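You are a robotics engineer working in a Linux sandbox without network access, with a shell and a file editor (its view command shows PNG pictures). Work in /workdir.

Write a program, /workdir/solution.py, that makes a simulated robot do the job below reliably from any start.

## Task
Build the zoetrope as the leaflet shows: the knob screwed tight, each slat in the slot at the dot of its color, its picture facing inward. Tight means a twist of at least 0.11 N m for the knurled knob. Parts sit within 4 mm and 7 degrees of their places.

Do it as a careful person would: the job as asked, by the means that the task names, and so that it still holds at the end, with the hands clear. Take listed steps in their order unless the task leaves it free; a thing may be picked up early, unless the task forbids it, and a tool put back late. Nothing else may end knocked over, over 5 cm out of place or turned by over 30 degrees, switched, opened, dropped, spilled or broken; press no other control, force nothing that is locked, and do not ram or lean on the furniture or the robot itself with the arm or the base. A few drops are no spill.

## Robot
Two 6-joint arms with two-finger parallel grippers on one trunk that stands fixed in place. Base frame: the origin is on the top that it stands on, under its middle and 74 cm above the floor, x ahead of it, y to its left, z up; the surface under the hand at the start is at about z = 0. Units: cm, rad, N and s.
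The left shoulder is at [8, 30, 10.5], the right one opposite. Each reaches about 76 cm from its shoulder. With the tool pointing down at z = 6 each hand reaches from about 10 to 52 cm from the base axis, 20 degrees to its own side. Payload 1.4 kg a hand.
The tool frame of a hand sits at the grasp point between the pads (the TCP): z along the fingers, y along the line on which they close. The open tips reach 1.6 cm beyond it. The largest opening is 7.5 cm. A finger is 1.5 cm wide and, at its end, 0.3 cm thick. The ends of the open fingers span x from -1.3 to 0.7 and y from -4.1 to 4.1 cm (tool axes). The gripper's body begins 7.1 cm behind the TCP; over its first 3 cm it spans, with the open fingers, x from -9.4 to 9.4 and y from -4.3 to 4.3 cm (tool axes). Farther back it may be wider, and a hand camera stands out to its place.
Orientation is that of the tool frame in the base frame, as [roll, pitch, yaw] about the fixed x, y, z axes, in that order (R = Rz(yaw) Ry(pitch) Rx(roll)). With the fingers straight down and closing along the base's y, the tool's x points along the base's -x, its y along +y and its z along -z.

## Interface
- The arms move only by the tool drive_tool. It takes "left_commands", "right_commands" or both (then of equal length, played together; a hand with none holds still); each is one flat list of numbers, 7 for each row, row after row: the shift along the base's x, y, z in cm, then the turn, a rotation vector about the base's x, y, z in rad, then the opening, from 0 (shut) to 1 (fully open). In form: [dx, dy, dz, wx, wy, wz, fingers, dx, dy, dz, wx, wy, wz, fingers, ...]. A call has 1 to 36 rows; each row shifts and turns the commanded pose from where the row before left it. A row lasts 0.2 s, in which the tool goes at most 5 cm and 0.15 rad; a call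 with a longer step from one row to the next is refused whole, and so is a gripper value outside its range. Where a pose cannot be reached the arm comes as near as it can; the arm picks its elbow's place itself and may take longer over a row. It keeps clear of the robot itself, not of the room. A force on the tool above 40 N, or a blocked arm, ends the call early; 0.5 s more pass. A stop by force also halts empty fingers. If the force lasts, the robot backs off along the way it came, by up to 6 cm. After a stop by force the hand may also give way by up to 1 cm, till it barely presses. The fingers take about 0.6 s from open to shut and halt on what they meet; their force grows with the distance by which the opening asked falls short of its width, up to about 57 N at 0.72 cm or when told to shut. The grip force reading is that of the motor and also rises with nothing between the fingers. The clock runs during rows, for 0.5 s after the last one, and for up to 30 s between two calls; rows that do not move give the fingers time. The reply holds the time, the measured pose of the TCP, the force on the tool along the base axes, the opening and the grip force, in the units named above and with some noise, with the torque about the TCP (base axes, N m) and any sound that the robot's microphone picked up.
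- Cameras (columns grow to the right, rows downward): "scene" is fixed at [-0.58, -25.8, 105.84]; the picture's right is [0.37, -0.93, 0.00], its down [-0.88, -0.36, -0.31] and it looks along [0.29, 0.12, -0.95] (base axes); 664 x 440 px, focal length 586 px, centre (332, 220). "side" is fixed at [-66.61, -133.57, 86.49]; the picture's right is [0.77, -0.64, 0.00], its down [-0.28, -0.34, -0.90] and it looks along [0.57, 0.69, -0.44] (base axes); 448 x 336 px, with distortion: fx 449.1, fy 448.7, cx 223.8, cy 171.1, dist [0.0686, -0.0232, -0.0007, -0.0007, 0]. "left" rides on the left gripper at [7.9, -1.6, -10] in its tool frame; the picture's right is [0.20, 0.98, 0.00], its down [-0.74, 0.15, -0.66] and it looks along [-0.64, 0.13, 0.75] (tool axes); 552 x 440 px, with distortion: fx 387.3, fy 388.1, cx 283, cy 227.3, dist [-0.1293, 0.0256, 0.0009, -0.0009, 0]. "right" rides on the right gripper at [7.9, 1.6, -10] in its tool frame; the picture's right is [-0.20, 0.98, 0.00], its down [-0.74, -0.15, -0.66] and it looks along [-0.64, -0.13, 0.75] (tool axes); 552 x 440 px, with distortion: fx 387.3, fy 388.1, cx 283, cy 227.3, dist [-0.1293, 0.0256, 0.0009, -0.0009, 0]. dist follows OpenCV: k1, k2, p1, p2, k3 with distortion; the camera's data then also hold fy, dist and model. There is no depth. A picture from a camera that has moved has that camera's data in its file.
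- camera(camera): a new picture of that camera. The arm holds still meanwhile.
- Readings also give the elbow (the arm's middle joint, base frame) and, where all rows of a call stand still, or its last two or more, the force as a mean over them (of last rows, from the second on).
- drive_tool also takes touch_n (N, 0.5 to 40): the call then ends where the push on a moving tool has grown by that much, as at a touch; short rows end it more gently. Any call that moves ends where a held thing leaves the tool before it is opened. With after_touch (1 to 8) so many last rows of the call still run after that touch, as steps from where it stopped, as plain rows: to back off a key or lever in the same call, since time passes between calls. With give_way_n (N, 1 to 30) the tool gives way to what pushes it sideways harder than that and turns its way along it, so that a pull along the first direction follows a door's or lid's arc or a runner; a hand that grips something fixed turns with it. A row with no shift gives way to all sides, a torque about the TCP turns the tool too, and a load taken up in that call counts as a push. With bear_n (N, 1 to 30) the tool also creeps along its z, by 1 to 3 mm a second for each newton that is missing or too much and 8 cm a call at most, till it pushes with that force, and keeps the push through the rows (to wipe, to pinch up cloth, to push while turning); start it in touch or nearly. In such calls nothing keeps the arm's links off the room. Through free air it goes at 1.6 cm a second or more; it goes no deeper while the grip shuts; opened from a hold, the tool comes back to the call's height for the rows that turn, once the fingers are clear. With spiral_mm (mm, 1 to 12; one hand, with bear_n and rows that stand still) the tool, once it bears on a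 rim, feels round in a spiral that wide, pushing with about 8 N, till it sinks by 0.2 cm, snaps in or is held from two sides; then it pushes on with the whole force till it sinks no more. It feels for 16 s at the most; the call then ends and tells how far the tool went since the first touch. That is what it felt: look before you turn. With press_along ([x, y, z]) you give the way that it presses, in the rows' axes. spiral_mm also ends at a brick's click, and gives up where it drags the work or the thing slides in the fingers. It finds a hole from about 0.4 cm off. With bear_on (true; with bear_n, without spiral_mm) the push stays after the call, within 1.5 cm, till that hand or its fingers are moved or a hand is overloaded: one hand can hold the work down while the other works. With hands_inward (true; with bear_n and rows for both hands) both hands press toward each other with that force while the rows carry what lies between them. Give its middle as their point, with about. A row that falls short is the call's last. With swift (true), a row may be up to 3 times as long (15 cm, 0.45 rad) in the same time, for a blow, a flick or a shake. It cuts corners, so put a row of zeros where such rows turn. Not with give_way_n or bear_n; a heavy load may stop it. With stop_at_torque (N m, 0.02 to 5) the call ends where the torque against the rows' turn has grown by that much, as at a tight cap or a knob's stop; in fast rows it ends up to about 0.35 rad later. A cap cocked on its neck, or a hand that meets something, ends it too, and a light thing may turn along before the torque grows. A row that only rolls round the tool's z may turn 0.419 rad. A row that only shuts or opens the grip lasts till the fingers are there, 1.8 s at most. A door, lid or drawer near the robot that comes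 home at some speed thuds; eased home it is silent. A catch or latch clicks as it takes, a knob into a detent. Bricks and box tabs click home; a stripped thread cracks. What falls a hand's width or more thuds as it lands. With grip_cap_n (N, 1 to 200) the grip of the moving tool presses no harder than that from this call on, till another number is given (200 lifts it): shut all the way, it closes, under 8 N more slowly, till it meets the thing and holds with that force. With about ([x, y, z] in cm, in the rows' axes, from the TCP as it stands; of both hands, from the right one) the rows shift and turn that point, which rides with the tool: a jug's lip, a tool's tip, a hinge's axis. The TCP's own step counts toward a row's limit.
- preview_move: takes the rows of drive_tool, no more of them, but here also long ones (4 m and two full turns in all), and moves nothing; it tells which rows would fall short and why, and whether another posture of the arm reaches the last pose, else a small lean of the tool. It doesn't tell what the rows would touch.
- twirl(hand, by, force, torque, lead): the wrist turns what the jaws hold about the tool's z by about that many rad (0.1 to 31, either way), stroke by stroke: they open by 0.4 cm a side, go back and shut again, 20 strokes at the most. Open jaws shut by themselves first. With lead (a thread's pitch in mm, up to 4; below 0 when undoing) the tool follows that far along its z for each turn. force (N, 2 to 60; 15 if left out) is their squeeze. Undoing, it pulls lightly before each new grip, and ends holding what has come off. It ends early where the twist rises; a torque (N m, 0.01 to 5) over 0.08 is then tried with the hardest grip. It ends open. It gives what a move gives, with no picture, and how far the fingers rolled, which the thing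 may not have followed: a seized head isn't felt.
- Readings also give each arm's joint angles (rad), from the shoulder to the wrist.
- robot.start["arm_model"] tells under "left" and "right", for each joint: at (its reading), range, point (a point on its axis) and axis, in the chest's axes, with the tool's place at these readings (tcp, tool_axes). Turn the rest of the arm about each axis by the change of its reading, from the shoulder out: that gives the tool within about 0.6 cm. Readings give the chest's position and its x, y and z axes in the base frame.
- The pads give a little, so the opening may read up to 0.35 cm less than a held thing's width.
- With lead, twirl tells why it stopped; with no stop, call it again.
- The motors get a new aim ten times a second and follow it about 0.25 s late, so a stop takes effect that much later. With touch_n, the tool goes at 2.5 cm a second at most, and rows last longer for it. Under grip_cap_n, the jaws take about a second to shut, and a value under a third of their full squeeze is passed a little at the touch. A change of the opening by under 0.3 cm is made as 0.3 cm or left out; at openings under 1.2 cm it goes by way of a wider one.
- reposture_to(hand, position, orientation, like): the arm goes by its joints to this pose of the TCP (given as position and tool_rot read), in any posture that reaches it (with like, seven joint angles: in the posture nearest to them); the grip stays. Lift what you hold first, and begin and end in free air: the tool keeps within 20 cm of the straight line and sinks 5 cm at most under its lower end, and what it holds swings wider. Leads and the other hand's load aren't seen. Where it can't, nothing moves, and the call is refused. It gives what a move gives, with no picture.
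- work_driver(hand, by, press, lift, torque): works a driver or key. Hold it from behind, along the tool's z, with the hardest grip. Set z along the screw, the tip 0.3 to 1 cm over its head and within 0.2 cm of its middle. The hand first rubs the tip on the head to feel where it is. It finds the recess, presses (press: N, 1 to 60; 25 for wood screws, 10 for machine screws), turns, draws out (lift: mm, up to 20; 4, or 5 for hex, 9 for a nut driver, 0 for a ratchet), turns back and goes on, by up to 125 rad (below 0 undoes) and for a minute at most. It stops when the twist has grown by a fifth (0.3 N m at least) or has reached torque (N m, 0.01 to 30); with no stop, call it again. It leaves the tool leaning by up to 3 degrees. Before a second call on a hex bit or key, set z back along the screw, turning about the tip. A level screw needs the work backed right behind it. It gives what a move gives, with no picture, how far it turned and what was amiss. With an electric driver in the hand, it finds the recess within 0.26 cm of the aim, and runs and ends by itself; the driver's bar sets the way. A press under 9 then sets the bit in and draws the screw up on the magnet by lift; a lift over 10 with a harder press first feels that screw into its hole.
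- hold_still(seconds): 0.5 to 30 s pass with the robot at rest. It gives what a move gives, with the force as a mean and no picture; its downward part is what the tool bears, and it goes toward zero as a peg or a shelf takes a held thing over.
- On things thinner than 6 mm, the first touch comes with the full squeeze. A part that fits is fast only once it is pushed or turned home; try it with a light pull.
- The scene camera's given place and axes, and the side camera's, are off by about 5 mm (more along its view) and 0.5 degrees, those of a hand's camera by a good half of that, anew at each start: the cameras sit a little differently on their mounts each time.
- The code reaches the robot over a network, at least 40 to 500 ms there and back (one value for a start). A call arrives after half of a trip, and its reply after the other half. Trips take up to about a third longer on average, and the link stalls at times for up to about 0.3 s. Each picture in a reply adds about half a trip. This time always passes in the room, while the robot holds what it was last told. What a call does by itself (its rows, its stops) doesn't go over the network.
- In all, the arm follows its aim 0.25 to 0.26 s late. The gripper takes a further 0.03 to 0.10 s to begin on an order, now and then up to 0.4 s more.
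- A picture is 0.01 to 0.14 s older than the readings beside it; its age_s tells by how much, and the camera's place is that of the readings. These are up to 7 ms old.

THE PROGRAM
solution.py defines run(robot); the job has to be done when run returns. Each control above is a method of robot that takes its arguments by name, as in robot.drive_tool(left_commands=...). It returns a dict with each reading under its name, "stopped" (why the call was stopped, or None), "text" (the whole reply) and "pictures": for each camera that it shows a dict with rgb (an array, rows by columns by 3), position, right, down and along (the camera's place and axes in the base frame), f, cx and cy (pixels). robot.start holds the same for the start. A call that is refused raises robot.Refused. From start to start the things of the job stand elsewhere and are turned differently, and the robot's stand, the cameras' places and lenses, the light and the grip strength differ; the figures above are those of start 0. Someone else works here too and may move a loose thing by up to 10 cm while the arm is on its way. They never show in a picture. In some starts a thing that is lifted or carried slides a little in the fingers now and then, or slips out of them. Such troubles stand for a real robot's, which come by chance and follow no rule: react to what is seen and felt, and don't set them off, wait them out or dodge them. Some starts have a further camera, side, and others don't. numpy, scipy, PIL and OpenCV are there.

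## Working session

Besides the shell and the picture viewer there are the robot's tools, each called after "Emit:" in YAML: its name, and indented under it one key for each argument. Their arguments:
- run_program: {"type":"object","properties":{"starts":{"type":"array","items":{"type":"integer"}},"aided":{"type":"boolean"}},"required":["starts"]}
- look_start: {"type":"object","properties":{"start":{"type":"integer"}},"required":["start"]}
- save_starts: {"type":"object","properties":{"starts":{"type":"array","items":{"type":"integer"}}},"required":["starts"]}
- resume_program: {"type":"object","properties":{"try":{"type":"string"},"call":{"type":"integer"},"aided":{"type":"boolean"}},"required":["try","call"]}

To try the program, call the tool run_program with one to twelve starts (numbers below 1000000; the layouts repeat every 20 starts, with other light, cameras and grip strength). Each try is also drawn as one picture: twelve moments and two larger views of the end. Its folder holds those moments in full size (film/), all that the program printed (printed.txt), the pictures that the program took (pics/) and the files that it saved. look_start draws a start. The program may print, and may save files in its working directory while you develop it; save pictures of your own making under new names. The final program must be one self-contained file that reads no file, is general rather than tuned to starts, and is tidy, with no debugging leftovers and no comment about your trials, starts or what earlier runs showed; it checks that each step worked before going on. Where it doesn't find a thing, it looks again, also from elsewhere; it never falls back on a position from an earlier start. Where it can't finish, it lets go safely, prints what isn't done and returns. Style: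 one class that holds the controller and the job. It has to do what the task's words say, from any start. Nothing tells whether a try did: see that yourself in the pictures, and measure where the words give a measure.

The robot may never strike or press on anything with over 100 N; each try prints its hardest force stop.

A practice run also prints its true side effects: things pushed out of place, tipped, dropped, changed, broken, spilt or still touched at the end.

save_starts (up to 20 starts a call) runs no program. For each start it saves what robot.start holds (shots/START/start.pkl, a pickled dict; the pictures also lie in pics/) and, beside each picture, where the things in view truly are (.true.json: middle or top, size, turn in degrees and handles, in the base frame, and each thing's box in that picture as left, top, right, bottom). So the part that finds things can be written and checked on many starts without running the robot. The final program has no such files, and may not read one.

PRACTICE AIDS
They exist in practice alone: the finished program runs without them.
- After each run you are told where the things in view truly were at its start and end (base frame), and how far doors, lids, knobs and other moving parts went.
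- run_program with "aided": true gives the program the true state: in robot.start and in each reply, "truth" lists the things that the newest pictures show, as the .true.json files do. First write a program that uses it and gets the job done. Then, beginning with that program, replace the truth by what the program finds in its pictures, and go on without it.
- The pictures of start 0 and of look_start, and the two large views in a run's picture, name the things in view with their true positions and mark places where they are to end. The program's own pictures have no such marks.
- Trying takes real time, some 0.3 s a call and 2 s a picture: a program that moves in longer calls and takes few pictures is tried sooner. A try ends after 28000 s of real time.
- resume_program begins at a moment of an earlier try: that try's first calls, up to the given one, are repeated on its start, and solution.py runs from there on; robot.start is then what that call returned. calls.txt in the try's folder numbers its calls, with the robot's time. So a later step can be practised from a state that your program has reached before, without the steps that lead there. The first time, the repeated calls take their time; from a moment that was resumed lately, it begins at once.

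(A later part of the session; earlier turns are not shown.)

```bash
cd /workdir && wc -l src/*.py && cat src/a_core.py
```

```text
  404 src/a_core.py
  168 src/b_kit.py
  690 src/c_job.py
   82 src/z_dev.py
 1344 total
"""Builds the zoetrope: bearing, disc and knob with the right hand, then the slats with the left.

Lengths are in cm, angles in rad. A pose is a pair (point, rotation matrix) in the base frame.
Things are found by matching models of the kit's parts to the pictures: probes (pairs of points
with a known contrast) give a rough place, and the model's edges then give the exact one.
"""
from types import SimpleNamespace as Record

import cv2
import numpy as np
from scipy.optimize import linear_sum_assignment
from scipy.spatial import ConvexHull
from scipy.spatial.transform import Rotation

X, Y, Z = np.eye(3)
DEG = np.pi / 180
GREY = np.ones(3)
NONE = np.zeros(3)
BRASS = np.array([150.0, 120.0, 30.0])


# ---------------------------------------------------------------- geometry

def rot(vector):
    return Rotation.from_rotvec(vector).as_matrix()


def rotvec(matrix):
    return Rotation.from_matrix(matrix).as_rotvec()


def unit(v):
    return v / (np.linalg.norm(v, axis=-1, keepdims=True) + 1e-12)


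def wrap(angle):
    return (angle + np.pi) % (2 * np.pi) - np.pi


def bearing_of(v):
    return np.arctan2(v[1], v[0])


def at_height(point, z):
    return np.array([point[0], point[1], z])


def upright(point, yaw=0.0):
    return np.asarray(point, float), rot(yaw * Z)


def attitude(heading, lean=0.0):
    """Fingers down and leaning ahead by lean; the hand's camera looks along heading."""
    return rot(heading * Z) @ rot(-lean * Y) @ np.diag([-1.0, 1.0, -1.0])


def compose(a, b):
    return a[0] + a[1] @ b[0], a[1] @ b[1]


def invert(a):
    return -a[1].T @ a[0], a[1].T


def place(pose, points):
    return np.asarray(points) @ pose[1].T + pose[0]


def between(a, b, share):
    return a[0] + share * (b[0] - a[0]), rot(share * rotvec(b[1] @ a[1].T)) @ a[1]


def shifted(pose, shift):
    return pose[0] + shift, pose[1]


def apart(a, b):
    """The distance between two poses as seen from above."""
    return np.linalg.norm((a[0] - b[0])[:2])


def swing(a, b):
    """The smallest rotation that takes direction a to direction b."""
    axis = np.cross(a, b)
    return rot(unit(axis) * np.arctan2(np.linalg.norm(axis), a @ b))


def spokes(count):
    angles = (np.arange(count) + 0.5) * 2 * np.pi / count
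    return np.c_[np.cos(angles), np.sin(angles), np.zeros(count)]


# ---------------------------------------------------------------- the arms' reach

def arm_geometry(description, chest):
    turning = np.linalg.norm(description["axis"], axis=1) > 0.5
    at, limits, points, axes = (np.array(description[key], float)[turning] for key in ("at", "range", "point", "axis"))
    tool = place(chest, description["tcp"]), chest[1] @ rot(rotvec(np.array(description["tool_axes"], float).T))
    return Record(at=at, limits=limits, points=place(chest, points), axes=unit(axes) @ chest[1].T, tool=tool)


def joint_margin(arm, pose):
    """How far the joints stay from their limits at this pose; below zero if it is out of reach."""
    angles = arm.at.copy()
    angles[0] += arm.axes[0, 2] * bearing_of(pose[0] - arm.points[0])
    for _ in range(40):
        link, axes, points = upright(NONE), [], []
        for axis, point, turn in zip(arm.axes, arm.points, rot(arm.axes * (angles - arm.at)[:, None])):
            axes.append(link[1] @ axis)
            points.append(place(link, point))
            link = compose(link, (point - turn @ point, turn))
        tool = compose(link, arm.tool)
        error = np.r_[pose[0] - tool[0], 20 * rotvec(pose[1] @ tool[1].T)]
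        if np.linalg.norm(error) < 0.02:
            return min((angles - arm.limits[:, 0]).min(), (arm.limits[:, 1] - angles).min())
        slopes = np.c_[np.cross(axes, tool[0] - np.array(points)), 20 * np.array(axes)]
        step = np.linalg.solve(slopes @ slopes.T + 0.5 * np.eye(6), slopes @ error)
        angles += step * min(1, 0.4 / np.abs(step).max())
        angles[2] = max(angles[2], 0.14)
    return -1.0


def eased(arm, pose):
    """The pose, with the tool tipped away from the shoulder as far as it takes to reach it."""
    axis = unit(np.cross(pose[0] - arm.points[0], Z))
    for tip in np.arange(0, 50, 2) * DEG:
        tipped = pose[0], rot(tip * axis) @ pose[1]
        if joint_margin(arm, tipped) > 0.035:
            return tipped
    return pose


# ---------------------------------------------------------------- models
# An edge sample is five vectors: point, tangent, outward direction, the step in colour when
# going outward (zero: any), and a direction from which it has to be seen (zero: any).
# A probe is two points and the contrast from the first to the second. A solid is a set of planes.

def samples(*fields):
    return np.stack(np.broadcast_arrays(*[np.atleast_2d(f).astype(float) for f in fields]), 1)


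def line(a, b, outward, step=NONE, facing=NONE, count=5):
    shares = np.linspace(0, 1, count + 2)[1:-1, None]
    return samples(a + shares * (b - a), unit(b - a), outward, unit(step), facing)


def circle(centre, radius, count, step=NONE, facing=0.0):
    out = spokes(count)
    return samples(centre + radius * out, np.cross(Z, out), out, unit(step), facing * out)


def hull(points):
    return np.unique(ConvexHull(points).equations.round(6), axis=0)


def block(half_x, half_y, z0, z1):
    return hull([[x, y, z] for x in (-half_x, half_x) for y in (-half_y, half_y) for z in (z0, z1)])


def post(radius, z0, z1):
    return hull(np.vstack([radius * spokes(12) + z * Z for z in (z0, z1)]))


def model(edges=(), solids=(), probes=(), profiles=()):
    return Record(edges=np.concatenate([np.zeros((0, 5, 3)), *edges]), solids=list(solids),
                  probes=np.concatenate([np.zeros((0, 3, 3)), *probes]), profiles=list(profiles))


def moved(part, pose):
    edges, probes = part.edges.copy(), part.probes.copy()
    edges[:, [0, 1, 2, 4]] = edges[:, [0, 1, 2, 4]] @ pose[1].T
    edges[:, 0] += pose[0]
    probes[:, :2] = place(pose, probes[:, :2])
    normals = [s[:, :3] @ pose[1].T for s in part.solids]
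    return model([edges], [np.c_[n, s[:, 3] - n @ pose[0]] for n, s in zip(normals, part.solids)], [probes])


def joined(*parts):
    return model([p.edges for p in parts], [s for p in parts for s in p.solids],
                 [p.probes for p in parts], [s for p in parts for s in p.profiles])


def cover(part):
    """A part that only hides what lies behind it."""
    return model(solids=part.solids)


def outline(profile, step, eye):
    """Edge samples along the silhouette of a convex turned shape, given by its (radius, height) corners."""
    profile = np.asarray(profile, float)
    along = np.diff(profile, axis=0)
    normals = np.vstack([[0, -1], unit(np.c_[along[:, 1], -along[:, 0]]), [0, 1]])
    found = []
    for (radius, z), below, above in zip(profile, normals, normals[1:]):
        ring = circle(z * Z, radius, int(16 + 14 * radius), step)
        sight = eye - ring[:, 0]
        sides = [((n[0] * ring[:, 2] + n[1] * Z) * sight).sum(1) for n in (below, above)]
        ring[:, 2] = unit((below + above)[0] * ring[:, 2] + (below + above)[1] * Z)
        found.append(ring[sides[0] * sides[1] < 0])
    for a, b, n in zip(profile, profile[1:], normals[1:]):
        reach = n[0] * np.hypot(*eye[:2])
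        offset = n[0] * a[0] + n[1] * (a[1] - eye[2])
        if abs(offset) < reach:
            for side in (1, -1):
                out = rot((bearing_of(eye) + side * np.arccos(offset / reach)) * Z) @ X
                found.append(line(a[0] * out + a[1] * Z, b[0] * out + b[1] * Z, n[0] * out + n[1] * Z, step,
                                  count=1 + int(3 * np.linalg.norm(b - a))))
    return np.concatenate(found)


def hidden(eye, points, solids):
    """Which points lie behind one of the solids."""
    sight = points - eye
    near = 1 - 0.3 / np.linalg.norm(sight, axis=1)
    result = np.zeros(len(points), bool)
    for planes in solids:
        rate = sight @ planes[:, :3].T
        cut = -(planes[:, :3] @ eye + planes[:, 3] + 0.03) / np.where(np.abs(rate) < 1e-9, 1e-9, rate)
        enter = np.where(rate < 0, cut, 0).max(1)
        result |= (enter < np.where(rate < 0, np.inf, cut).min(1)) & (enter < near)
    return result


# ---------------------------------------------------------------- pictures

def tone(rgb):
    return np.log(np.asarray(rgb, np.float32) + 12)


def contrast(first, second):
    return tone(second) - tone(first)


def hue_step(colour):
    """The step from a colour to any grey, brightness aside."""
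    return tone(colour).mean() - tone(colour)


def make_view(picture):
    u, _, v = np.linalg.svd(np.array([picture["right"], picture["down"], picture["along"]], float).T)
    rgb = np.asarray(picture["rgb"], np.float32)
    return Record(rgb=rgb, tone=tone(cv2.GaussianBlur(rgb, (0, 0), 0.8)), free=np.ones(rgb.shape[:2], np.float32),
                  eye=np.array(picture["position"], float), axes=u @ v, pivot=None, solids=[],
                  focal=np.array([picture["f"], picture.get("fy", picture["f"])], float),
                  centre=np.array([picture["cx"], picture["cy"]], float),
                  dist=np.array(picture.get("dist", np.zeros(5)), float))


def mask_solids(view):
    """Marks the pixels that the view's own solids take up."""
    rows, columns = view.free.shape
    grid = np.stack(np.meshgrid(np.arange(1.5, columns, 4), np.arange(1.5, rows, 4)), -1)
    lens = np.c_[np.vstack([np.diag(view.focal), [0, 0]]), [*view.centre, 1]]
    rays = cv2.undistortPoints(grid.reshape(-1, 1, 2), lens, view.dist).reshape(-1, 2)
    covered = hidden(view.eye, view.eye + 30 * np.c_[rays, np.ones(len(rays))] @ view.axes.T, view.solids)
    covered = cv2.dilate(covered.reshape(grid.shape[:2]).astype(np.float32), np.ones((3, 3)))
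    view.free = 1 - cv2.resize(covered, (columns, rows))


def project(view, points):
    q = (points - view.eye) @ view.axes
    depth = np.maximum(q[..., 2], 0.5)
    x, y = q[..., 0] / depth, q[..., 1] / depth
    k1, k2, p1, p2, k3 = view.dist
    r2 = np.minimum(x * x + y * y, 2.0)
    gain = 1 + r2 * (k1 + r2 * (k2 + r2 * k3))
    return np.stack([x * gain + 2 * p1 * x * y + p2 * (r2 + 2 * x * x),
                     y * gain + 2 * p2 * x * y + p1 * (r2 + 2 * y * y)], -1) * view.focal + view.centre


def pixels(image, spots):
    grid = np.asarray(spots, np.float32).reshape(-1, spots.shape[-2], 2)
    values = cv2.remap(image, grid, None, cv2.INTER_LINEAR, borderMode=cv2.BORDER_REPLICATE)
    return values.reshape(spots.shape[:-1] + image.shape[2:])


def in_picture(view, spots, margin=2):
    size = np.array(view.free.shape[::-1]) - 1
    return np.all((spots >= margin) & (spots <= size - margin), axis=-1)


def likeness(seen, expected):
    """From 0 to 1: how well a contrast matches the expected one, by hue more than by brightness."""
    seen, expected = (c - 0.55 * c.mean(-1, keepdims=True) for c in (seen, expected))
    strength = np.linalg.norm(seen, axis=-1) / np.linalg.norm(expected, axis=-1)
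    agreement = (unit(seen) * unit(expected)).sum(-1)
    return np.clip(2.5 * strength - 0.4, 0, 1) * np.clip((agreement - 0.7) / 0.25, 0, 1)


def probe_scores(view, probes, shifts):
    """The share of the probes in sight that match, for each shift."""
    if not len(probes):
        return np.zeros(len(shifts))
    first, second = (project(view, probes[:, k] + shifts[:, None]) for k in (0, 1))
    in_sight = (in_picture(view, first) & in_picture(view, second)) * pixels(view.free, first) * pixels(view.free, second)
    match = likeness(pixels(view.tone, second) - pixels(view.tone, first), probes[:, 2])
    return (match * in_sight).sum(1) / (in_sight.sum(1) + 1 + 0.1 * len(probes))


def probes_in_sight(view, part, pose):
    local = place(invert(pose), view.eye)
    behind = hidden(local, part.probes[:, 0], part.solids) | hidden(local, part.probes[:, 1], part.solids)
    return moved(model(probes=[part.probes[~behind]]), pose).probes


def search(view, part, pose, reach, step, turns=(0.0,)):
    """The place near pose where the part's probes match best: (score, pose)."""
    ticks = [np.arange(-int(r / step), int(r / step) + 1) * step for r in np.broadcast_to(reach, 2)]
    shifts = np.stack(np.meshgrid(*ticks, 0.0), -1).reshape(-1, 3)
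    best = (-1.0, pose)
    for turn in turns:
        turned = pose[0], rot(turn * Z) @ pose[1]
        scores = probe_scores(view, probes_in_sight(view, part, turned), shifts)
        smooth = cv2.GaussianBlur(scores.reshape(len(ticks[1]), -1), (3, 3), 0.5).ravel()
        if smooth.max() > best[0]:
            best = smooth.max(), (pose[0] + shifts[smooth.argmax()], turned[1])
    return best


def edge_offsets(view, spots, normals, steps, reach):
    """How far along each normal the nearest matching edge lies, in pixels, and its strength.

    From afar only the expected step in colour counts; close by, any step that doesn't contradict it.
    """
    ticks = np.arange(-reach - 1.5, reach + 1.51, 0.5)
    strips = pixels(view.rgb, spots[:, None] + normals[:, None] * ticks[:, None])
    slope, tone_slope = ((s[:, 4:] - s[:, :-4] + s[:, 3:-1] - s[:, 1:-3]) / 1.5 for s in (strips, tone(strips)))
    ticks = ticks[3:-3]
    response = 100 * np.einsum("nsc,nc->ns", tone_slope, steps)
    if reach <= 4:
        response = np.linalg.norm(slope, axis=2) * (cv2.blur(response, (3, 1)) >= 0)
    before, here, after = response[:, :-2], response[:, 1:-1], response[:, 2:]
    peaks = (here >= before) & (here > after) & (here > 6)
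    merit = np.where(peaks, np.sqrt(np.abs(here)) * np.exp(-0.5 * (ticks / reach) ** 2), 0)
    pick = np.arange(len(spots)), merit.argmax(1)
    fraction = 0.25 * (before - after)[pick] / np.minimum((before - 2 * here + after)[pick], -1e-6)
    found = peaks[pick]
    return np.where(found, ticks[pick[1]] + fraction, 0), np.where(found, here[pick], 0)


def edges_in_sight(view, part, pose):
    """The part's visible edge samples, with their places and outward normals in the picture."""
    eye = place(invert(pose), view.eye)
    edges = np.concatenate([part.edges, *[outline(*shape, eye) for shape in part.profiles]])
    edges = edges[((eye - edges[:, 0]) * edges[:, 4]).sum(1) >= 0]
    edges = edges[~hidden(eye, edges[:, 0], part.solids) & ~hidden(view.eye, place(pose, edges[:, 0]), view.solids)]
    spots = project(view, place(pose, edges[:, 0]))
    tangents, outward = (project(view, place(pose, edges[:, 0] + 0.02 * edges[:, k])) - spots for k in (1, 2))
    normals = unit(tangents[:, ::-1] * [1, -1])
    normals *= np.sign((normals * outward).sum(1))[:, None]
    keep = in_picture(view, spots, 3)
    return edges[keep], spots[keep], normals[keep]


def fit(view, part, prior, spread, reaches, start=None, pivot=None):
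    """Moves the part from its prior pose till its edges lie on those in the picture.

    spread is how far the prior may be off: three shifts, then three turns, along the part's own
    axes. The part spins about its origin, but it tilts about pivot if one is given.
    """
    centre = NONE if pivot is None else place(invert(prior), pivot)

    def posed(x):
        tilt = rot([x[3], x[4], 0])
        return compose(prior, (centre + tilt @ (x[:3] - centre), tilt @ rot(x[5] * Z)))

    x = np.zeros(6)
    if start is not None:
        shift, turn = compose(invert(prior), start)
        tilt = swing(Z, turn[:, 2])
        x = np.r_[centre + tilt.T @ (shift - centre), rotvec(tilt)[:2], bearing_of((tilt.T @ turn)[:, 0])]
    stiffness = information = np.diag(1 / np.asarray(spread, float) ** 2)
    good = weights = np.zeros(1)
    for reach in reaches:
        edges, spots, normals = edges_in_sight(view, part, posed(x))
        if len(edges) < 4:
            good = weights = np.zeros(1)
            break
        offsets, strengths = edge_offsets(view, spots, normals, edges[:, 3], reach)
        slopes = np.stack([((project(view, place(posed(x + 1e-4 * e), edges[:, 0])) - spots) * normals).sum(1) / 1e-4
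                           for e in np.eye(6)], 1)
        change = np.zeros(6)
        for scale in np.geomspace(0.6 * reach + 1, max(0.7, 0.2 * reach), 6):
            weights = np.minimum(strengths / 25, 1) / (1 + ((offsets - slopes @ change) / scale) ** 2) ** 2
            information = slopes.T @ (slopes * weights[:, None]) + stiffness
            change = np.linalg.solve(information, slopes.T @ (weights * offsets) - stiffness @ x)
        x = x + change
        good = (np.abs(offsets - slopes @ change) < 1.2) & (strengths > 0)
    return Record(pose=posed(x), share=good.mean(), count=int(good.sum()),
                  merit=weights.sum() - 0.5 * x @ stiffness @ x, doubt=np.sqrt(np.diag(np.linalg.inv(information))))


def best(results):
    return max(results, key=lambda result: result.merit)


def brass_only(view):
    """The view with everything brass-coloured painted in one flat colour, and the rest in grey."""
    hue = view.tone - np.median(view.tone[view.free > 0][::7], axis=0)
    yellow = (hue[..., 0] + hue[..., 1]) / 2 - hue[..., 2]
    orange = np.abs(hue[..., 0] - hue[..., 1] - 0.15 * yellow) - 0.2 * yellow
    share = (np.clip((yellow - 0.2) / 0.25, 0, 1) * np.clip(2 - orange / 0.1, 0, 1))[..., None]
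    rgb = (share * BRASS + (1 - share) * 120).astype(np.float32)
    return Record(**{**vars(view), "rgb": rgb, "tone": tone(rgb)})
```

```bash
cd /workdir && cat src/b_kit.py
```

```text
# ---------------------------------------------------------------- the kit

COLOURS = {"red": (170, 35, 35), "orange": (215, 105, 35), "yellow": (205, 175, 45), "green": (60, 135, 55),
           "teal": (45, 160, 150), "blue": (35, 70, 170), "purple": (100, 45, 135), "pink": (210, 115, 145),
           "brown": (100, 65, 45), "white": (200, 195, 190)}
SLOT_ANGLE = {colour: -36 * DEG * k for k, colour in enumerate(COLOURS)}
LEAFLET_ORDER = ("orange", "red", "white", "brown", "pink", "yellow", "purple", "blue", "teal", "green")
DARK, TRAY_GREY = 55 * GREY, 130 * GREY

TRAY_FLOOR = 0.4
COLLAR_TOP, SPINDLE_TIP = 3.5, 9.2
BEARING_HEIGHT, PLATE_THICKNESS, HUB_TOP = 1.42, 0.57, 2.4
MOUNTED_PLATE = COLLAR_TOP + BEARING_HEIGHT + PLATE_THICKNESS
KNOB_SEAT, THREAD_START = 8.0, 8.65
SLOT_RADIUS, SOCKET_HEIGHT = 6.853, 1.27
SLAT_LENGTH, SLAT_HALF_WIDTH, SLAT_HALF_THICKNESS, TONGUE_HALF_WIDTH = 10.0, 1.9, 0.2, 1.25
TRAY_SOCKETS = [np.array([6.6 * (row - 1.5), 7.0 * (column - 1), 0.0]) for row, column in
                ((0, 0), (0, 1), (0, 2), (1, 0), (1, 1), (1, 2), (2, 1), (2, 2), (3, 0), (3, 2))]
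TRAY_HALF_WIDTH = 12.5


def probe_ring(inner, outer, count, step):
    """Probes from one circle to another, each given as (radius, height)."""
    return samples(inner[0] * spokes(count) + inner[1] * Z, outer[0] * spokes(count) + outer[1] * Z, step)


def finger_model(opening):
    corners = np.array([[0.89, 2.34, -5.52], [0.78, 0.69, -1.3], [0.71, 0.23, 1.58],
                        [0.56, 0, 1.56], [-0.6, 0, 1.54], [-4.25, 0, -3.52]])
    root = [[0.9, 0, -1.3], [2, 0, -6], [2, 2.6, -7.5], [-4.5, 0, -7.5], [-4.5, 2.6, -7.5]]
    edges, solids, probes = [], [moved(model(solids=[block(3.2, 5.0, -9, -6.6)]), upright(-1.2 * X)).solids[0]], []
    for side in (1, -1):
        a, b, c, d, e, f = corners * [1, side, 1] + side * opening / 2 * Y
        solids += [hull([b, c, d, e, f]), hull([a, b, f, *(root * np.array([1, side, 1]) + side * opening / 2 * Y)])]
        own = [line(0.7 * a + 0.3 * b, b, side * Y, GREY, count=10), line(b, c, side * Y, GREY, count=10),
               line(c, d, Z, GREY, count=2), line(d, e, -side * Y, GREY, count=4),
               line(e, 0.3 * e + 0.7 * f, -side * Y, GREY, count=12)]
        edges += own
        probes += [samples(s[:, 0] - gap * s[:, 2], s[:, 0] + gap * s[:, 2], contrast(DARK, TRAY_GREY))
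                   for s in own for gap in (0.08, 0.2)]
    return model(edges, solids, probes)


def foot_model():
    body = [(6, 0), (6, 1.1), (1.4, 2.8)]
    return model([circle(COLLAR_TOP * Z, 1.4, 30), circle(2.8 * Z, 1.4, 30, facing=1)],
                 [post(1.4, 2, COLLAR_TOP), post(0.42, 3, 8), post(0.32, 8, SPINDLE_TIP)],
                 [probe_ring(inner, (7.2, 0.6), 16, contrast(DARK, TRAY_GREY)) for inner in ((5.0, 1.3), (2.8, 2.2))],
                 [(body, GREY), ([(0.405, 3.8), (0.405, 7.92)], NONE),
                  ([(0.3, 8.2), (0.3, 9.08), (0.23, SPINDLE_TIP)], NONE)])


def brass_model(edges, profile):
    height = profile[-1][1]
    probes = [probe_ring((0.75, height * share), (2.2, 0.7), 8, hue_step(BRASS)) for share in (0.4, 0.8)]
    return model(edges, [], probes, [(profile, hue_step(BRASS))])


def bearing_model():
    top = 1.47
    return brass_model([circle(top * Z, 0.525, 24)], [(1.23, 0), (1.285, 0.055), (1.285, top - 0.055), (1.23, top)])


def shows_hole(view, pose):
    """Tells the bearing from the knob."""
    middle, ring = (np.median(pixels(view.tone, project(view, pose[0] + BEARING_HEIGHT * Z + radius * spokes(12))).mean(1))
                    for radius in (0.25, 0.9))
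    return middle < ring - 0.16


def knob_model():
    dome = [(1.31 * np.cos(a), 1.33 + 0.7 * np.sin(a)) for a in np.array([0, 25, 45, 65, 80]) * DEG]
    return brass_model([circle(1.33 * Z, 1.3, 30, facing=1)], [(1.31, 0), *dome])


def standing_slat(sway=0.7):
    """The room that a slat takes up in its socket, where its top may sway so far."""
    return model(solids=[hull([[x * (SLAT_HALF_THICKNESS + off), y * SLAT_HALF_WIDTH, z] for x in (1, -1) for y in (1, -1)
                               for off, z in ((0.0, SOCKET_HEIGHT), (sway, SLAT_LENGTH))])])


def slat_model():
    """Origin under the tongue; the picture faces -x."""
    t, w, tongue, shoulder = SLAT_HALF_THICKNESS, SLAT_HALF_WIDTH, TONGUE_HALF_WIDTH, SOCKET_HEIGHT + 0.05
    edges = []
    for s in (1, -1):
        for u in (1, -1):
            edges += [line(np.array([s * t, u * w, shoulder]), np.array([s * t, u * w, SLAT_LENGTH]), s * X + u * Y, count=20),
                      line(np.array([s * t, u * tongue, 0]), np.array([s * t, u * tongue, shoulder]), s * X + u * Y, count=4)]
        edges += [line(np.array([-t, s * y, z]), np.array([t, s * y, z]), s * Y + up * Z, facing=s * Y, count=4)
                  for y, z, up in ((w, SLAT_LENGTH, 1), (w, shoulder, -1), (tongue, 0, -1))]
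    return model(edges, [block(t, w, shoulder, SLAT_LENGTH), block(t, tongue, 0, shoulder)])


def colour_match(view, pose, grey, leans):
    """For each colour, how well it fits the slat that stands at this pose with one of these leans."""
    t, w = SLAT_HALF_THICKNESS, SLAT_HALF_WIDTH
    paint = np.concatenate([samples([[0, y, SLAT_LENGTH] for y in np.linspace(-1.5, 1.5, 5)], Z),
                            *[samples([[0, s * w, z] for z in np.linspace(2, 9.6, 9)], s * Y) for s in (1, -1)],
                            *[samples([[s * t, y, z] for y in (-1.3, 1.3) for z in (7.9, 8.6, 9.3)], s * X) for s in (1, -1)]])
    expected = contrast(TRAY_GREY, list(COLOURS.values()))
    scores = []
    for lean in leans:
        leaning = compose(pose, (NONE, rot(lean * Y)))
        points = place(leaning, paint[:, 0])
        spots = project(view, points)
        seen = (unit(view.eye - points) * (paint[:, 1] @ leaning[1].T)).sum(1) > 0.15
        seen &= in_picture(view, spots) & ~hidden(view.eye, points, view.solids)
        error = (pixels(view.tone, spots) - grey)[seen, None] - expected
        error -= 0.7 * error.mean(2, keepdims=True)
        scores.append(np.exp(-(error ** 2).sum(2) / 0.15).sum(0) / (seen.sum() + 3))
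    return np.max(scores, axis=0)


def tray_model(filled):
    """The slats' tray, known by its dark sockets; filled lists those that hold a slat."""
    w, l, h = 0.61, 1.7, SOCKET_HEIGHT
    edges = []
    for s in (1, -1):
        for z, up in ((h, 1), (0, -1)):
            edges += [line(np.array([s * w, -l, z]), np.array([s * w, l, z]), s * X + up * Z, GREY, -up * s * X),
                      line(np.array([-w, s * l, z]), np.array([w, s * l, z]), s * Y + up * Z, GREY, -up * s * Y, 3)]
        edges += [line(np.array([s * w, u * l, 0]), np.array([s * w, u * l, h]), s * X + u * Y, GREY, count=2)
                  for u in (1, -1)]
    step = contrast(45 * GREY, TRAY_GREY)
    probes = [samples([s * 0.4, u, 1.1], [s * 2.0, u, 0], step) for s in (1, -1) for u in (1, -1)]
    probes += [samples([0, u * 1.5, 1.0], [0, u * 3.1, 0], step) for u in (1, -1)]
    socket = model(edges, [block(w, l, 0, h)], probes)
    return joined(*[moved(joined(socket, standing_slat()) if k in filled else socket, upright(spot))
                    for k, spot in enumerate(TRAY_SOCKETS)])


def slot_pose(colour):
    """Where the slat of this colour stands on the disc."""
    turn = rot(SLOT_ANGLE[colour] * Z)
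    return SLOT_RADIUS * turn[:, 0], turn


def disc_outline():
    """The disc as a dark round thing, however it is turned."""
    return model(probes=[probe_ring(inner, (9.2, 0.4), 20, contrast(DARK, TRAY_GREY)) for inner in ((7.0, 0.5), (3.2, 0))])


def sector_model(colour, filled):
    """A slot of the disc with its dot, and its slat if it is filled."""
    w, l, h, t = 0.578, 1.667, SOCKET_HEIGHT, SLAT_HALF_THICKNESS + 0.02
    dot = (4.938 - SLOT_RADIUS) * X
    step = contrast(COLOURS[colour], DARK)
    edges, probes = [circle(dot, 0.752, 20, step)], [samples(dot, dot + 1.3 * np.array([Y, -Y, -X]), step)]
    for s in (1, -1):
        edges.append(line(np.array([-w, s * l, h]), np.array([w, s * l, h]), s * Y, count=3))
        if filled:
            edges.append(line(np.array([s * t, -l, h]), np.array([s * t, l, h]), -Z, step, s * X, 7))
            edges += [line(np.array([u * t, s * SLAT_HALF_WIDTH, h]), np.array([u * t, s * SLAT_HALF_WIDTH, 4]), s * Y,
                           facing=u * X, count=3) for u in (1, -1)]
            probes += [samples([s * t, y, h + 0.45], [s * w, y, 0.7], step) for y in (-0.8, 0.8)]
        else:
            edges.append(line(np.array([s * w, -l, h]), np.array([s * w, l, h]), s * X, count=7))
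    return model(edges, [block(w, l, 0, h)] + standing_slat(0.3).solids * filled, probes)


def disc_model(filled=(), with_knob=False):
    """Origin on the plate's top; x points to the red dot."""
    solids = [post(1.7, 0, HUB_TOP), post(8.1, -PLATE_THICKNESS, -0.05)] + [post(1.4, HUB_TOP, HUB_TOP + 2.2)] * with_knob
    body = model([circle(HUB_TOP * Z, 1.67, 30)], solids, profiles=[([(8, -PLATE_THICKNESS), (8, 0)], GREY)])
    return joined(body, *[moved(sector_model(colour, colour in filled), slot_pose(colour)) for colour in COLOURS])
```

```bash
cd /workdir && sed -n 1,360p src/c_job.py
```

```text
# ---------------------------------------------------------------- the job

WORK_X = 20.0
CARRY_HEIGHT, RIGHT_CLEAR, LEFT_CLEAR, SLAT_CLEAR = 6.2, 13.0, 18.0, 20.5
SLAT_GRIP = np.array([0, 0.2, 8.4]), attitude(-90 * DEG, 21 * DEG)
KNOB_TORQUE = 0.16
WORK_AZIMUTH, DRAG_RANGE = 50 * DEG, (10 * DEG, 84 * DEG)
ATTEMPTS = 5

# How far a pose may be off, as three shifts and three turns.
SMALL = np.array([1, 1, 0.25, 0.02, 0.02, 0.001])
HELD_ROUND = np.array([0.2, 0.2, 0.5, 0.03, 0.03, 0.05])
HELD_SLAT = np.array([0.1, 0.1, 0.8, 0.015, 0.02, 0.01])


class Mishap(Exception):
    """A step did not work, but may if it is tried again."""


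class Zoetrope:
    def __init__(self, robot):
        self.robot = robot
        self.left, self.right = self.hands = self.new_hand("left", LEFT_CLEAR), self.new_hand("right", RIGHT_CLEAR)
        self.note(robot.start)
        self.foot = self.new_thing("foot", foot_model(), 0.0, 0.81)
        self.bearing = self.new_thing("bearing", bearing_model(), TRAY_FLOOR, 2.55, brass=True)
        self.knob = self.new_thing("knob", knob_model(), TRAY_FLOOR, 2.55, brass=True)
        self.disc = self.new_thing("disc", disc_model(), TRAY_FLOOR + PLATE_THICKNESS, 3.35, shape=disc_outline(),
                                   turns=np.arange(-180, 180, 6) * DEG)
        self.tray = self.new_thing("slat tray", tray_model(range(10)), TRAY_FLOOR, turns=np.array([0, -4, 4]) * DEG)
        self.slat = self.new_thing("slat", slat_model(), TRAY_FLOOR, 0.4)
        self.sockets = {}
        self.in_tray = list(COLOURS)
        self.seated = []

    def new_hand(self, name, clear):
        """A hand's error is the turn and the rise that take its readings to the truth."""
        start = self.robot.start
        chest = np.array(start["chest position"], float), rot(rotvec(np.array(start["chest axes"], float).T))
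        view = make_view(start["pictures"][name])
        mount = compose(invert(self.read_pose(start, name)), (view.eye, view.axes))
        return Record(name=name, arm=arm_geometry(start["arm_model"][name], chest), read_mount=mount, mount=mount,
                      error=(np.eye(3), 0.0), known_errors=[], opening=1.0, load=None, clear=clear)

    @staticmethod
    def new_thing(name, part, height, width=None, brass=False, shape=None, turns=(0.0,)):
        return Record(name=name, part=part, height=height, width=width, brass=brass, shape=shape, turns=turns,
                      pose=None, released=False)

    # ------------------------------------------------------------ moving

    @staticmethod
    def read_pose(reply, name):
        return np.array(reply[name + "_position"], float), Rotation.from_euler("xyz", reply[name + "_tool_rot"]).as_matrix()

    def note(self, reply):
        for hand in self.hands:
            hand.read = self.read_pose(reply, hand.name)
            hand.gap = reply[hand.name + "_opening"]
        return reply

    @staticmethod
    def tool(hand):
        return hand.read[0] + hand.error[1] * Z, hand.error[0] @ hand.read[1]

    def drive(self, hand, rows, **options):
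        """Plays rows of shift and turn; tells why they were stopped, if they were."""
        for first in range(0, len(rows), 36):
            numbers = [float(n) for row in rows[first:first + 36] for n in (*row, hand.opening)]
            reply = self.note(self.robot.drive_tool(**{hand.name + "_commands": numbers}, **options))
            if reply["stopped"] or "out of reach" in reply["text"]:
                return reply["stopped"] or "out of reach"
        return None

    def move(self, hand, *goals, step=2.5, **options):
        """Takes the tool through the goals in straight lines."""
        rows = []
        start = last = hand.read
        for point, turn in goals:
            goal = point - hand.error[1] * Z, hand.error[0].T @ turn
            count = 1 + int(max(np.linalg.norm(goal[0] - start[0]) / step, np.linalg.norm(rotvec(goal[1] @ start[1].T)) / 0.1))
            for k in range(count):
                pose = eased(hand.arm, between(start, goal, (k + 1) / count))
                row = np.r_[pose[0] - last[0], rotvec(pose[1] @ last[1].T)]
                pieces = 1 + int(np.linalg.norm(row[3:]) / 0.14)
                rows += [row / pieces] * pieces
                last = pose
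            start = goal
        return self.drive(hand, rows, **options)

    def go(self, hand, *goals, **options):
        """A move that is meant to touch nothing."""
        stop = self.move(hand, *goals, **options)
        if hand.load:
            self.check_hold(hand)
        if stop:
            raise Mishap(f"the {hand.name} hand was stopped: {stop}")

    def rise(self, hand, height, **options):
        point, turn = self.tool(hand)
        if point[2] < height - 0.3:
            self.go(hand, (at_height(point, height), turn), **options)

    def travel(self, hand, goal, height=None):
        """Up to a clear height, across (well away from the shoulder), and down to the goal."""
        self.recall(hand, goal)
        start, base = self.tool(hand), hand.arm.points[0]
        way = [start, goal]
        middle = between(start, goal, 0.5)
        if apart(middle, [base]) < min(16, apart(start, [base]) - 0.5, apart(goal, [base]) - 0.5):
            way.insert(1, (base + 18 * unit(at_height(middle[0] - base, 0)), middle[1]))
        heights = [start[0][2], 0, goal[0][2]] if len(way) == 3 else [start[0][2], goal[0][2]]
        way = [(at_height(point, max(height or hand.clear, z)), turn) for (point, turn), z in zip(way, heights)]
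        self.go(hand, *(way if apart(start, goal) > 1.5 else []), goal)

    def fingers(self, hand, gap, **options):
        hand.opening = gap / 7.5
        self.drive(hand, [np.zeros(6)] * 3, **options)

    @staticmethod
    def feels(hand, thing):
        return max(thing.width - 0.45, 0.4 * thing.width) < hand.gap < thing.width + 0.3

    def grasp(self, hand, thing, **options):
        self.fingers(hand, 0, **options)
        if not self.feels(hand, thing):
            raise Mishap(f"the {hand.name} hand missed the {thing.name}")

    def take(self, hand, thing, pose, put_back):
        self.grasp(hand, thing)
        grip = compose(invert(self.tool(hand)), pose)
        hand.load = Record(thing=thing, first_grip=grip, grip=grip, put_back=put_back)

    def held(self, hand):
        return compose(self.tool(hand), hand.load.grip)

    def check_hold(self, hand):
        thing = hand.load.thing
        if not self.feels(hand, thing):
            hand.load, thing.released = None, True
            raise Mishap(f"the {thing.name} slipped out of the {hand.name} hand")

    def release(self, hand):
        """Opens a little and goes straight up."""
        hand.load = None
        if hand.opening == 0:
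            self.fingers(hand, hand.gap + 1.8, grip_cap_n=200)
        self.rise(hand, hand.clear)

    def downward(self, point):
        """The right tool's attitude over a point, turned so that its camera clears the shoulder."""
        return attitude(bearing_of(point - self.right.arm.points[0]) - 35 * DEG)

    def over(self, thing, height, back=0.0):
        turn = self.downward(thing.pose[0])
        return at_height(thing.pose[0], height) + back * turn[:, 0], turn

    def park(self, hand):
        side = 1 if hand is self.left else -1
        self.travel(hand, (hand.arm.points[0] * [1, 1, 0] + [24, side * 16, 19], attitude(side * 20 * DEG, 10 * DEG)), 19)

    # ------------------------------------------------------------ seeing

    def picture(self, camera):
        return make_view(self.robot.camera(camera=camera)["pictures"][camera])

    def look(self, hand):
        view = self.picture(hand.name)
        hand.read = compose((view.eye, view.axes), invert(hand.read_mount))
        view.doubt = self.recall(hand, hand.read)
        self.aim_view(hand, view)
        if hand.load:
            self.follow_load(hand, view)
        mask_solids(view)
        return view

    def aim_view(self, hand, view):
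        tool = self.tool(hand)
        view.eye, view.axes = compose(tool, hand.mount)
        view.pivot = tool[0]
        view.solids = moved(finger_model(hand.gap), tool).solids

    def follow_load(self, hand, view):
        """Finds where the held part is now, for it may have slid in the fingers."""
        thing = hand.load.thing
        prior = compose(self.tool(hand), hand.load.first_grip)
        spread = HELD_SLAT if thing is self.slat else HELD_ROUND
        if thing.brass:
            starts = [fit(brass_only(view), thing.part, prior, spread, (20, 14, 10, 6, 5)).pose]
        else:
            starts = [shifted(prior, -slide * prior[1][:, 2]) for slide in np.arange(0, 1.6, 0.3)]
        found = best(fit(view, thing.part, prior, spread, (4, 3, 2, 2), start) for start in starts)
        if found.share > 0.5:
            hand.load.grip = compose(invert(self.tool(hand)), found.pose)
        view.solids += moved(model(solids=[post(1.4, 0, 2)]) if thing.brass else thing.part, self.held(hand)).solids
        return found

    def calibrate(self, hand):
        """Finds where the camera truly sits, from the fingers' outline against what passes behind them."""
        brightest = make_view(self.robot.start["pictures"][hand.name]).rgb
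        part = finger_model(hand.gap)
        part.solids = part.solids[1:]
        for shift in (NONE, -6 * X, 6 * Y, -6 * Y + 4 * X):
            if shift.any():
                self.go(hand, shifted(self.tool(hand), shift))
            view = self.picture(hand.name)
            view.rgb = brightest = np.where((view.rgb.sum(2) > brightest.sum(2))[..., None], view.rgb, brightest)
            view.tone = tone(cv2.GaussianBlur(view.rgb, (0, 0), 0.8))
            view.eye, view.axes = hand.read_mount
            start = max((search(view, part, upright(z * Z), 0.9, 0.06) for z in np.arange(-0.8, 0.81, 0.1)),
                        key=lambda found: found[0])[1]
            found = fit(view, part, upright(NONE), [0.3] * 3 + [0.005] * 3, (5, 3, 2), start)
            if found.share > 0.8:
                hand.mount = compose(invert(found.pose), hand.read_mount)
                return
        raise Mishap(f"the {hand.name} camera doesn't see its fingers clearly")

    @staticmethod
    def rough_place(view, thing, around, reach):
        """The best match of the thing's probes near a pose: (score, pose)."""
        if thing.shape is None:
            return search(view, thing.part, around, reach, 0.35, thing.turns)
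        return search(view, thing.part, search(view, thing.shape, around, reach, 0.5)[1], 1.3, 0.3, thing.turns)

    @staticmethod
    def exact_place(view, thing, rough):
        if thing.brass:
            start = fit(brass_only(view), thing.part, rough, SMALL, (16, 10, 6, 5)).pose
            return fit(view, thing.part, rough, SMALL, (2, 2), start)
        spread = [0.7, 0.7, 12 * view.doubt, view.doubt, view.doubt, 0.04]
        point, turn = fit(view, thing.part, rough, spread, (14, 10, 6, 5), pivot=view.pivot).pose
        ahead = unit(at_height(point - view.eye, 0))
        tilts = [a * np.cross(Z, ahead) for a in (0, 0.37, -0.37, 0.75, -0.75)] + [0.5 * ahead, -0.5 * ahead]
        starts = [rough] + [(point, rot(view.doubt * tilt) @ turn) for tilt in tilts]
        return best(fit(view, thing.part, rough, spread, (4, 3, 2, 2), start, view.pivot) for start in starts)

    def sight(self, hand, thing, view, reach=2.5):
        """Finds the thing near where it was, in the hand's picture. Large things also show the hand's error."""
        found = self.exact_place(view, thing, thing.pose)
        if found.share < 0.7 or found.count < 10:
            again = self.exact_place(view, thing, self.rough_place(view, thing, thing.pose, reach)[1])
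            found = max(found, again, key=lambda result: result.share)
            if found.share < 0.55 or found.count < 25:
                return False
        point, turn = found.pose
        if not thing.brass:
            tilt = swing(turn[:, 2], Z)
            point, turn = view.pivot + tilt @ (point - view.pivot), tilt @ turn
            hand.error = tilt @ hand.error[0], hand.error[1] + thing.height - point[2]
            hand.known_errors.append((place(hand.read, hand.mount[0]), hand.error, found.doubt[3:5].max()))
            point = at_height(point, thing.height)
            self.aim_view(hand, view)
        thing.pose = upright(point, bearing_of(turn[:, 0]))
        return True

    def watch(self, hand, thing):
        view = self.look(hand)
        if not self.sight(hand, thing, view):
            raise Mishap(f"the {thing.name} is not where it was")
        return view

    @staticmethod
    def recall(hand, pose):
        """Takes the error that is best known for a pose like this one; tells by what angle it may be off."""
        eye, least = place(pose, hand.mount[0]), np.inf
        for where, error, doubt in hand.known_errors:
            doubt += 0.003 + 0.0018 * np.linalg.norm(eye - where)
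            if doubt < least:
                hand.error, least = error, doubt
        return min(least, 0.06)

    def candidates(self, views, hand, thing):
        """Likely places of the thing within the hand's reach, best first."""
        base = hand.arm.points[0]
        tiles = [upright([base[0] + x, base[1] + y, thing.height]) for x in (9, 21, 33) for y in range(-30, 31, 12)]
        found = [self.rough_place(view, thing, tile, 6.2) for view in views for tile in tiles]
        return [pose for score, pose in sorted(found, key=lambda result: -result[0])
                if score > 0.33 and 10 < apart(pose, [base]) < 48]

    def viewpoint(self, hand, thing, aside=0.0):
        if thing is self.tray:
            return compose(thing.pose, (np.array([aside, 11.0, 17.0]), attitude(-90 * DEG - aside * 3 * DEG, 8 * DEG)))
        if hand is self.left:
            return compose(upright(thing.pose[0], WORK_AZIMUTH), (np.array([2.0, -1.0, 14.0]), attitude(-90 * DEG, 15 * DEG)))
        return self.over(thing, RIGHT_CLEAR, back=2.0)

    def surveys(self, hand):
        """Pictures of the hand's side of the table, from one place after another."""
        base = hand.arm.points[0]
        inward = 1 if hand is self.right else -1
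        yield self.look(hand), self.picture("scene")
        for azimuth in np.array([35, 0, -35, 65]) * inward * DEG:
            point = at_height(base + rot(azimuth * Z) @ (22 * X), 20)
            self.travel(hand, (point, attitude(azimuth - 20 * DEG, 10 * DEG)), 20)
            yield self.look(hand), self.picture("scene")

    def confirm(self, hand, thing):
        """Goes to see whether the thing is where it is thought to be."""
        self.travel(hand, self.viewpoint(hand, thing))
        view = self.look(hand)
        if not self.sight(hand, thing, view, 3.5):
            return False
        if thing is self.bearing and not shows_hole(view, thing.pose):
            self.knob.pose = thing.pose
            return False
        return True

    def find(self, hand, thing):
        """Brings the hand to where its camera sees the thing, searching for it if need be."""
        if thing.pose is not None and self.confirm(hand, thing):
            return
        tried = []
        for views in self.surveys(hand):
            enough = len(tried) + 3
            for pose in self.candidates(views, hand, thing):
                if len(tried) < enough and all(apart(pose, other) > 3 for other in tried):
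                    thing.pose = pose
                    if self.confirm(hand, thing):
                        return
                    tried.append(pose)
        raise Mishap(f"the {thing.name} was not found")

    def home_in(self, hand, thing, stance, tolerance, **options):
        """Goes to a stance that depends on the thing's pose, till the picture shows the tool there."""
        for _ in range(5):
            self.go(hand, stance(), **options)
            self.watch(hand, thing)
            if apart(self.tool(hand), stance()) < tolerance:
                return
        if apart(self.tool(hand), stance()) > tolerance + 0.3:
            raise Mishap(f"the {hand.name} hand doesn't get to the {thing.name}")

    # ------------------------------------------------------------ foot, bearing, disc and knob

    def prepare(self):
        for hand in self.hands:
            self.park(hand)
            self.calibrate(hand)

    def pick(self, thing, height):
        """Takes a round thing with the right hand, the tool on its axis."""
        hand = self.right
        hand.opening = max(thing.width + 2.2, 4.0) / 7.5
        self.find(hand, thing)
        self.home_in(hand, thing, lambda: self.over(thing, (SPINDLE_TIP if thing is self.foot else height) + 2.5), 0.4)
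        self.home_in(hand, thing, lambda: self.over(thing, height), 0.12, touch_n=12)
        source = thing.pose

        def put_back():
            self.travel(hand, self.carrying(source, source[0][2] + 1.5), hand.clear + 1)
            self.move(hand, self.carrying(source, source[0][2] - 0.5), step=0.5, touch_n=8)

        self.take(hand, thing, source, put_back)

    def carrying(self, place, height):
        """The right tool's pose that holds its part upright over a place."""
        point, axes = self.right.load.grip
        turn = self.downward(place[0])
```

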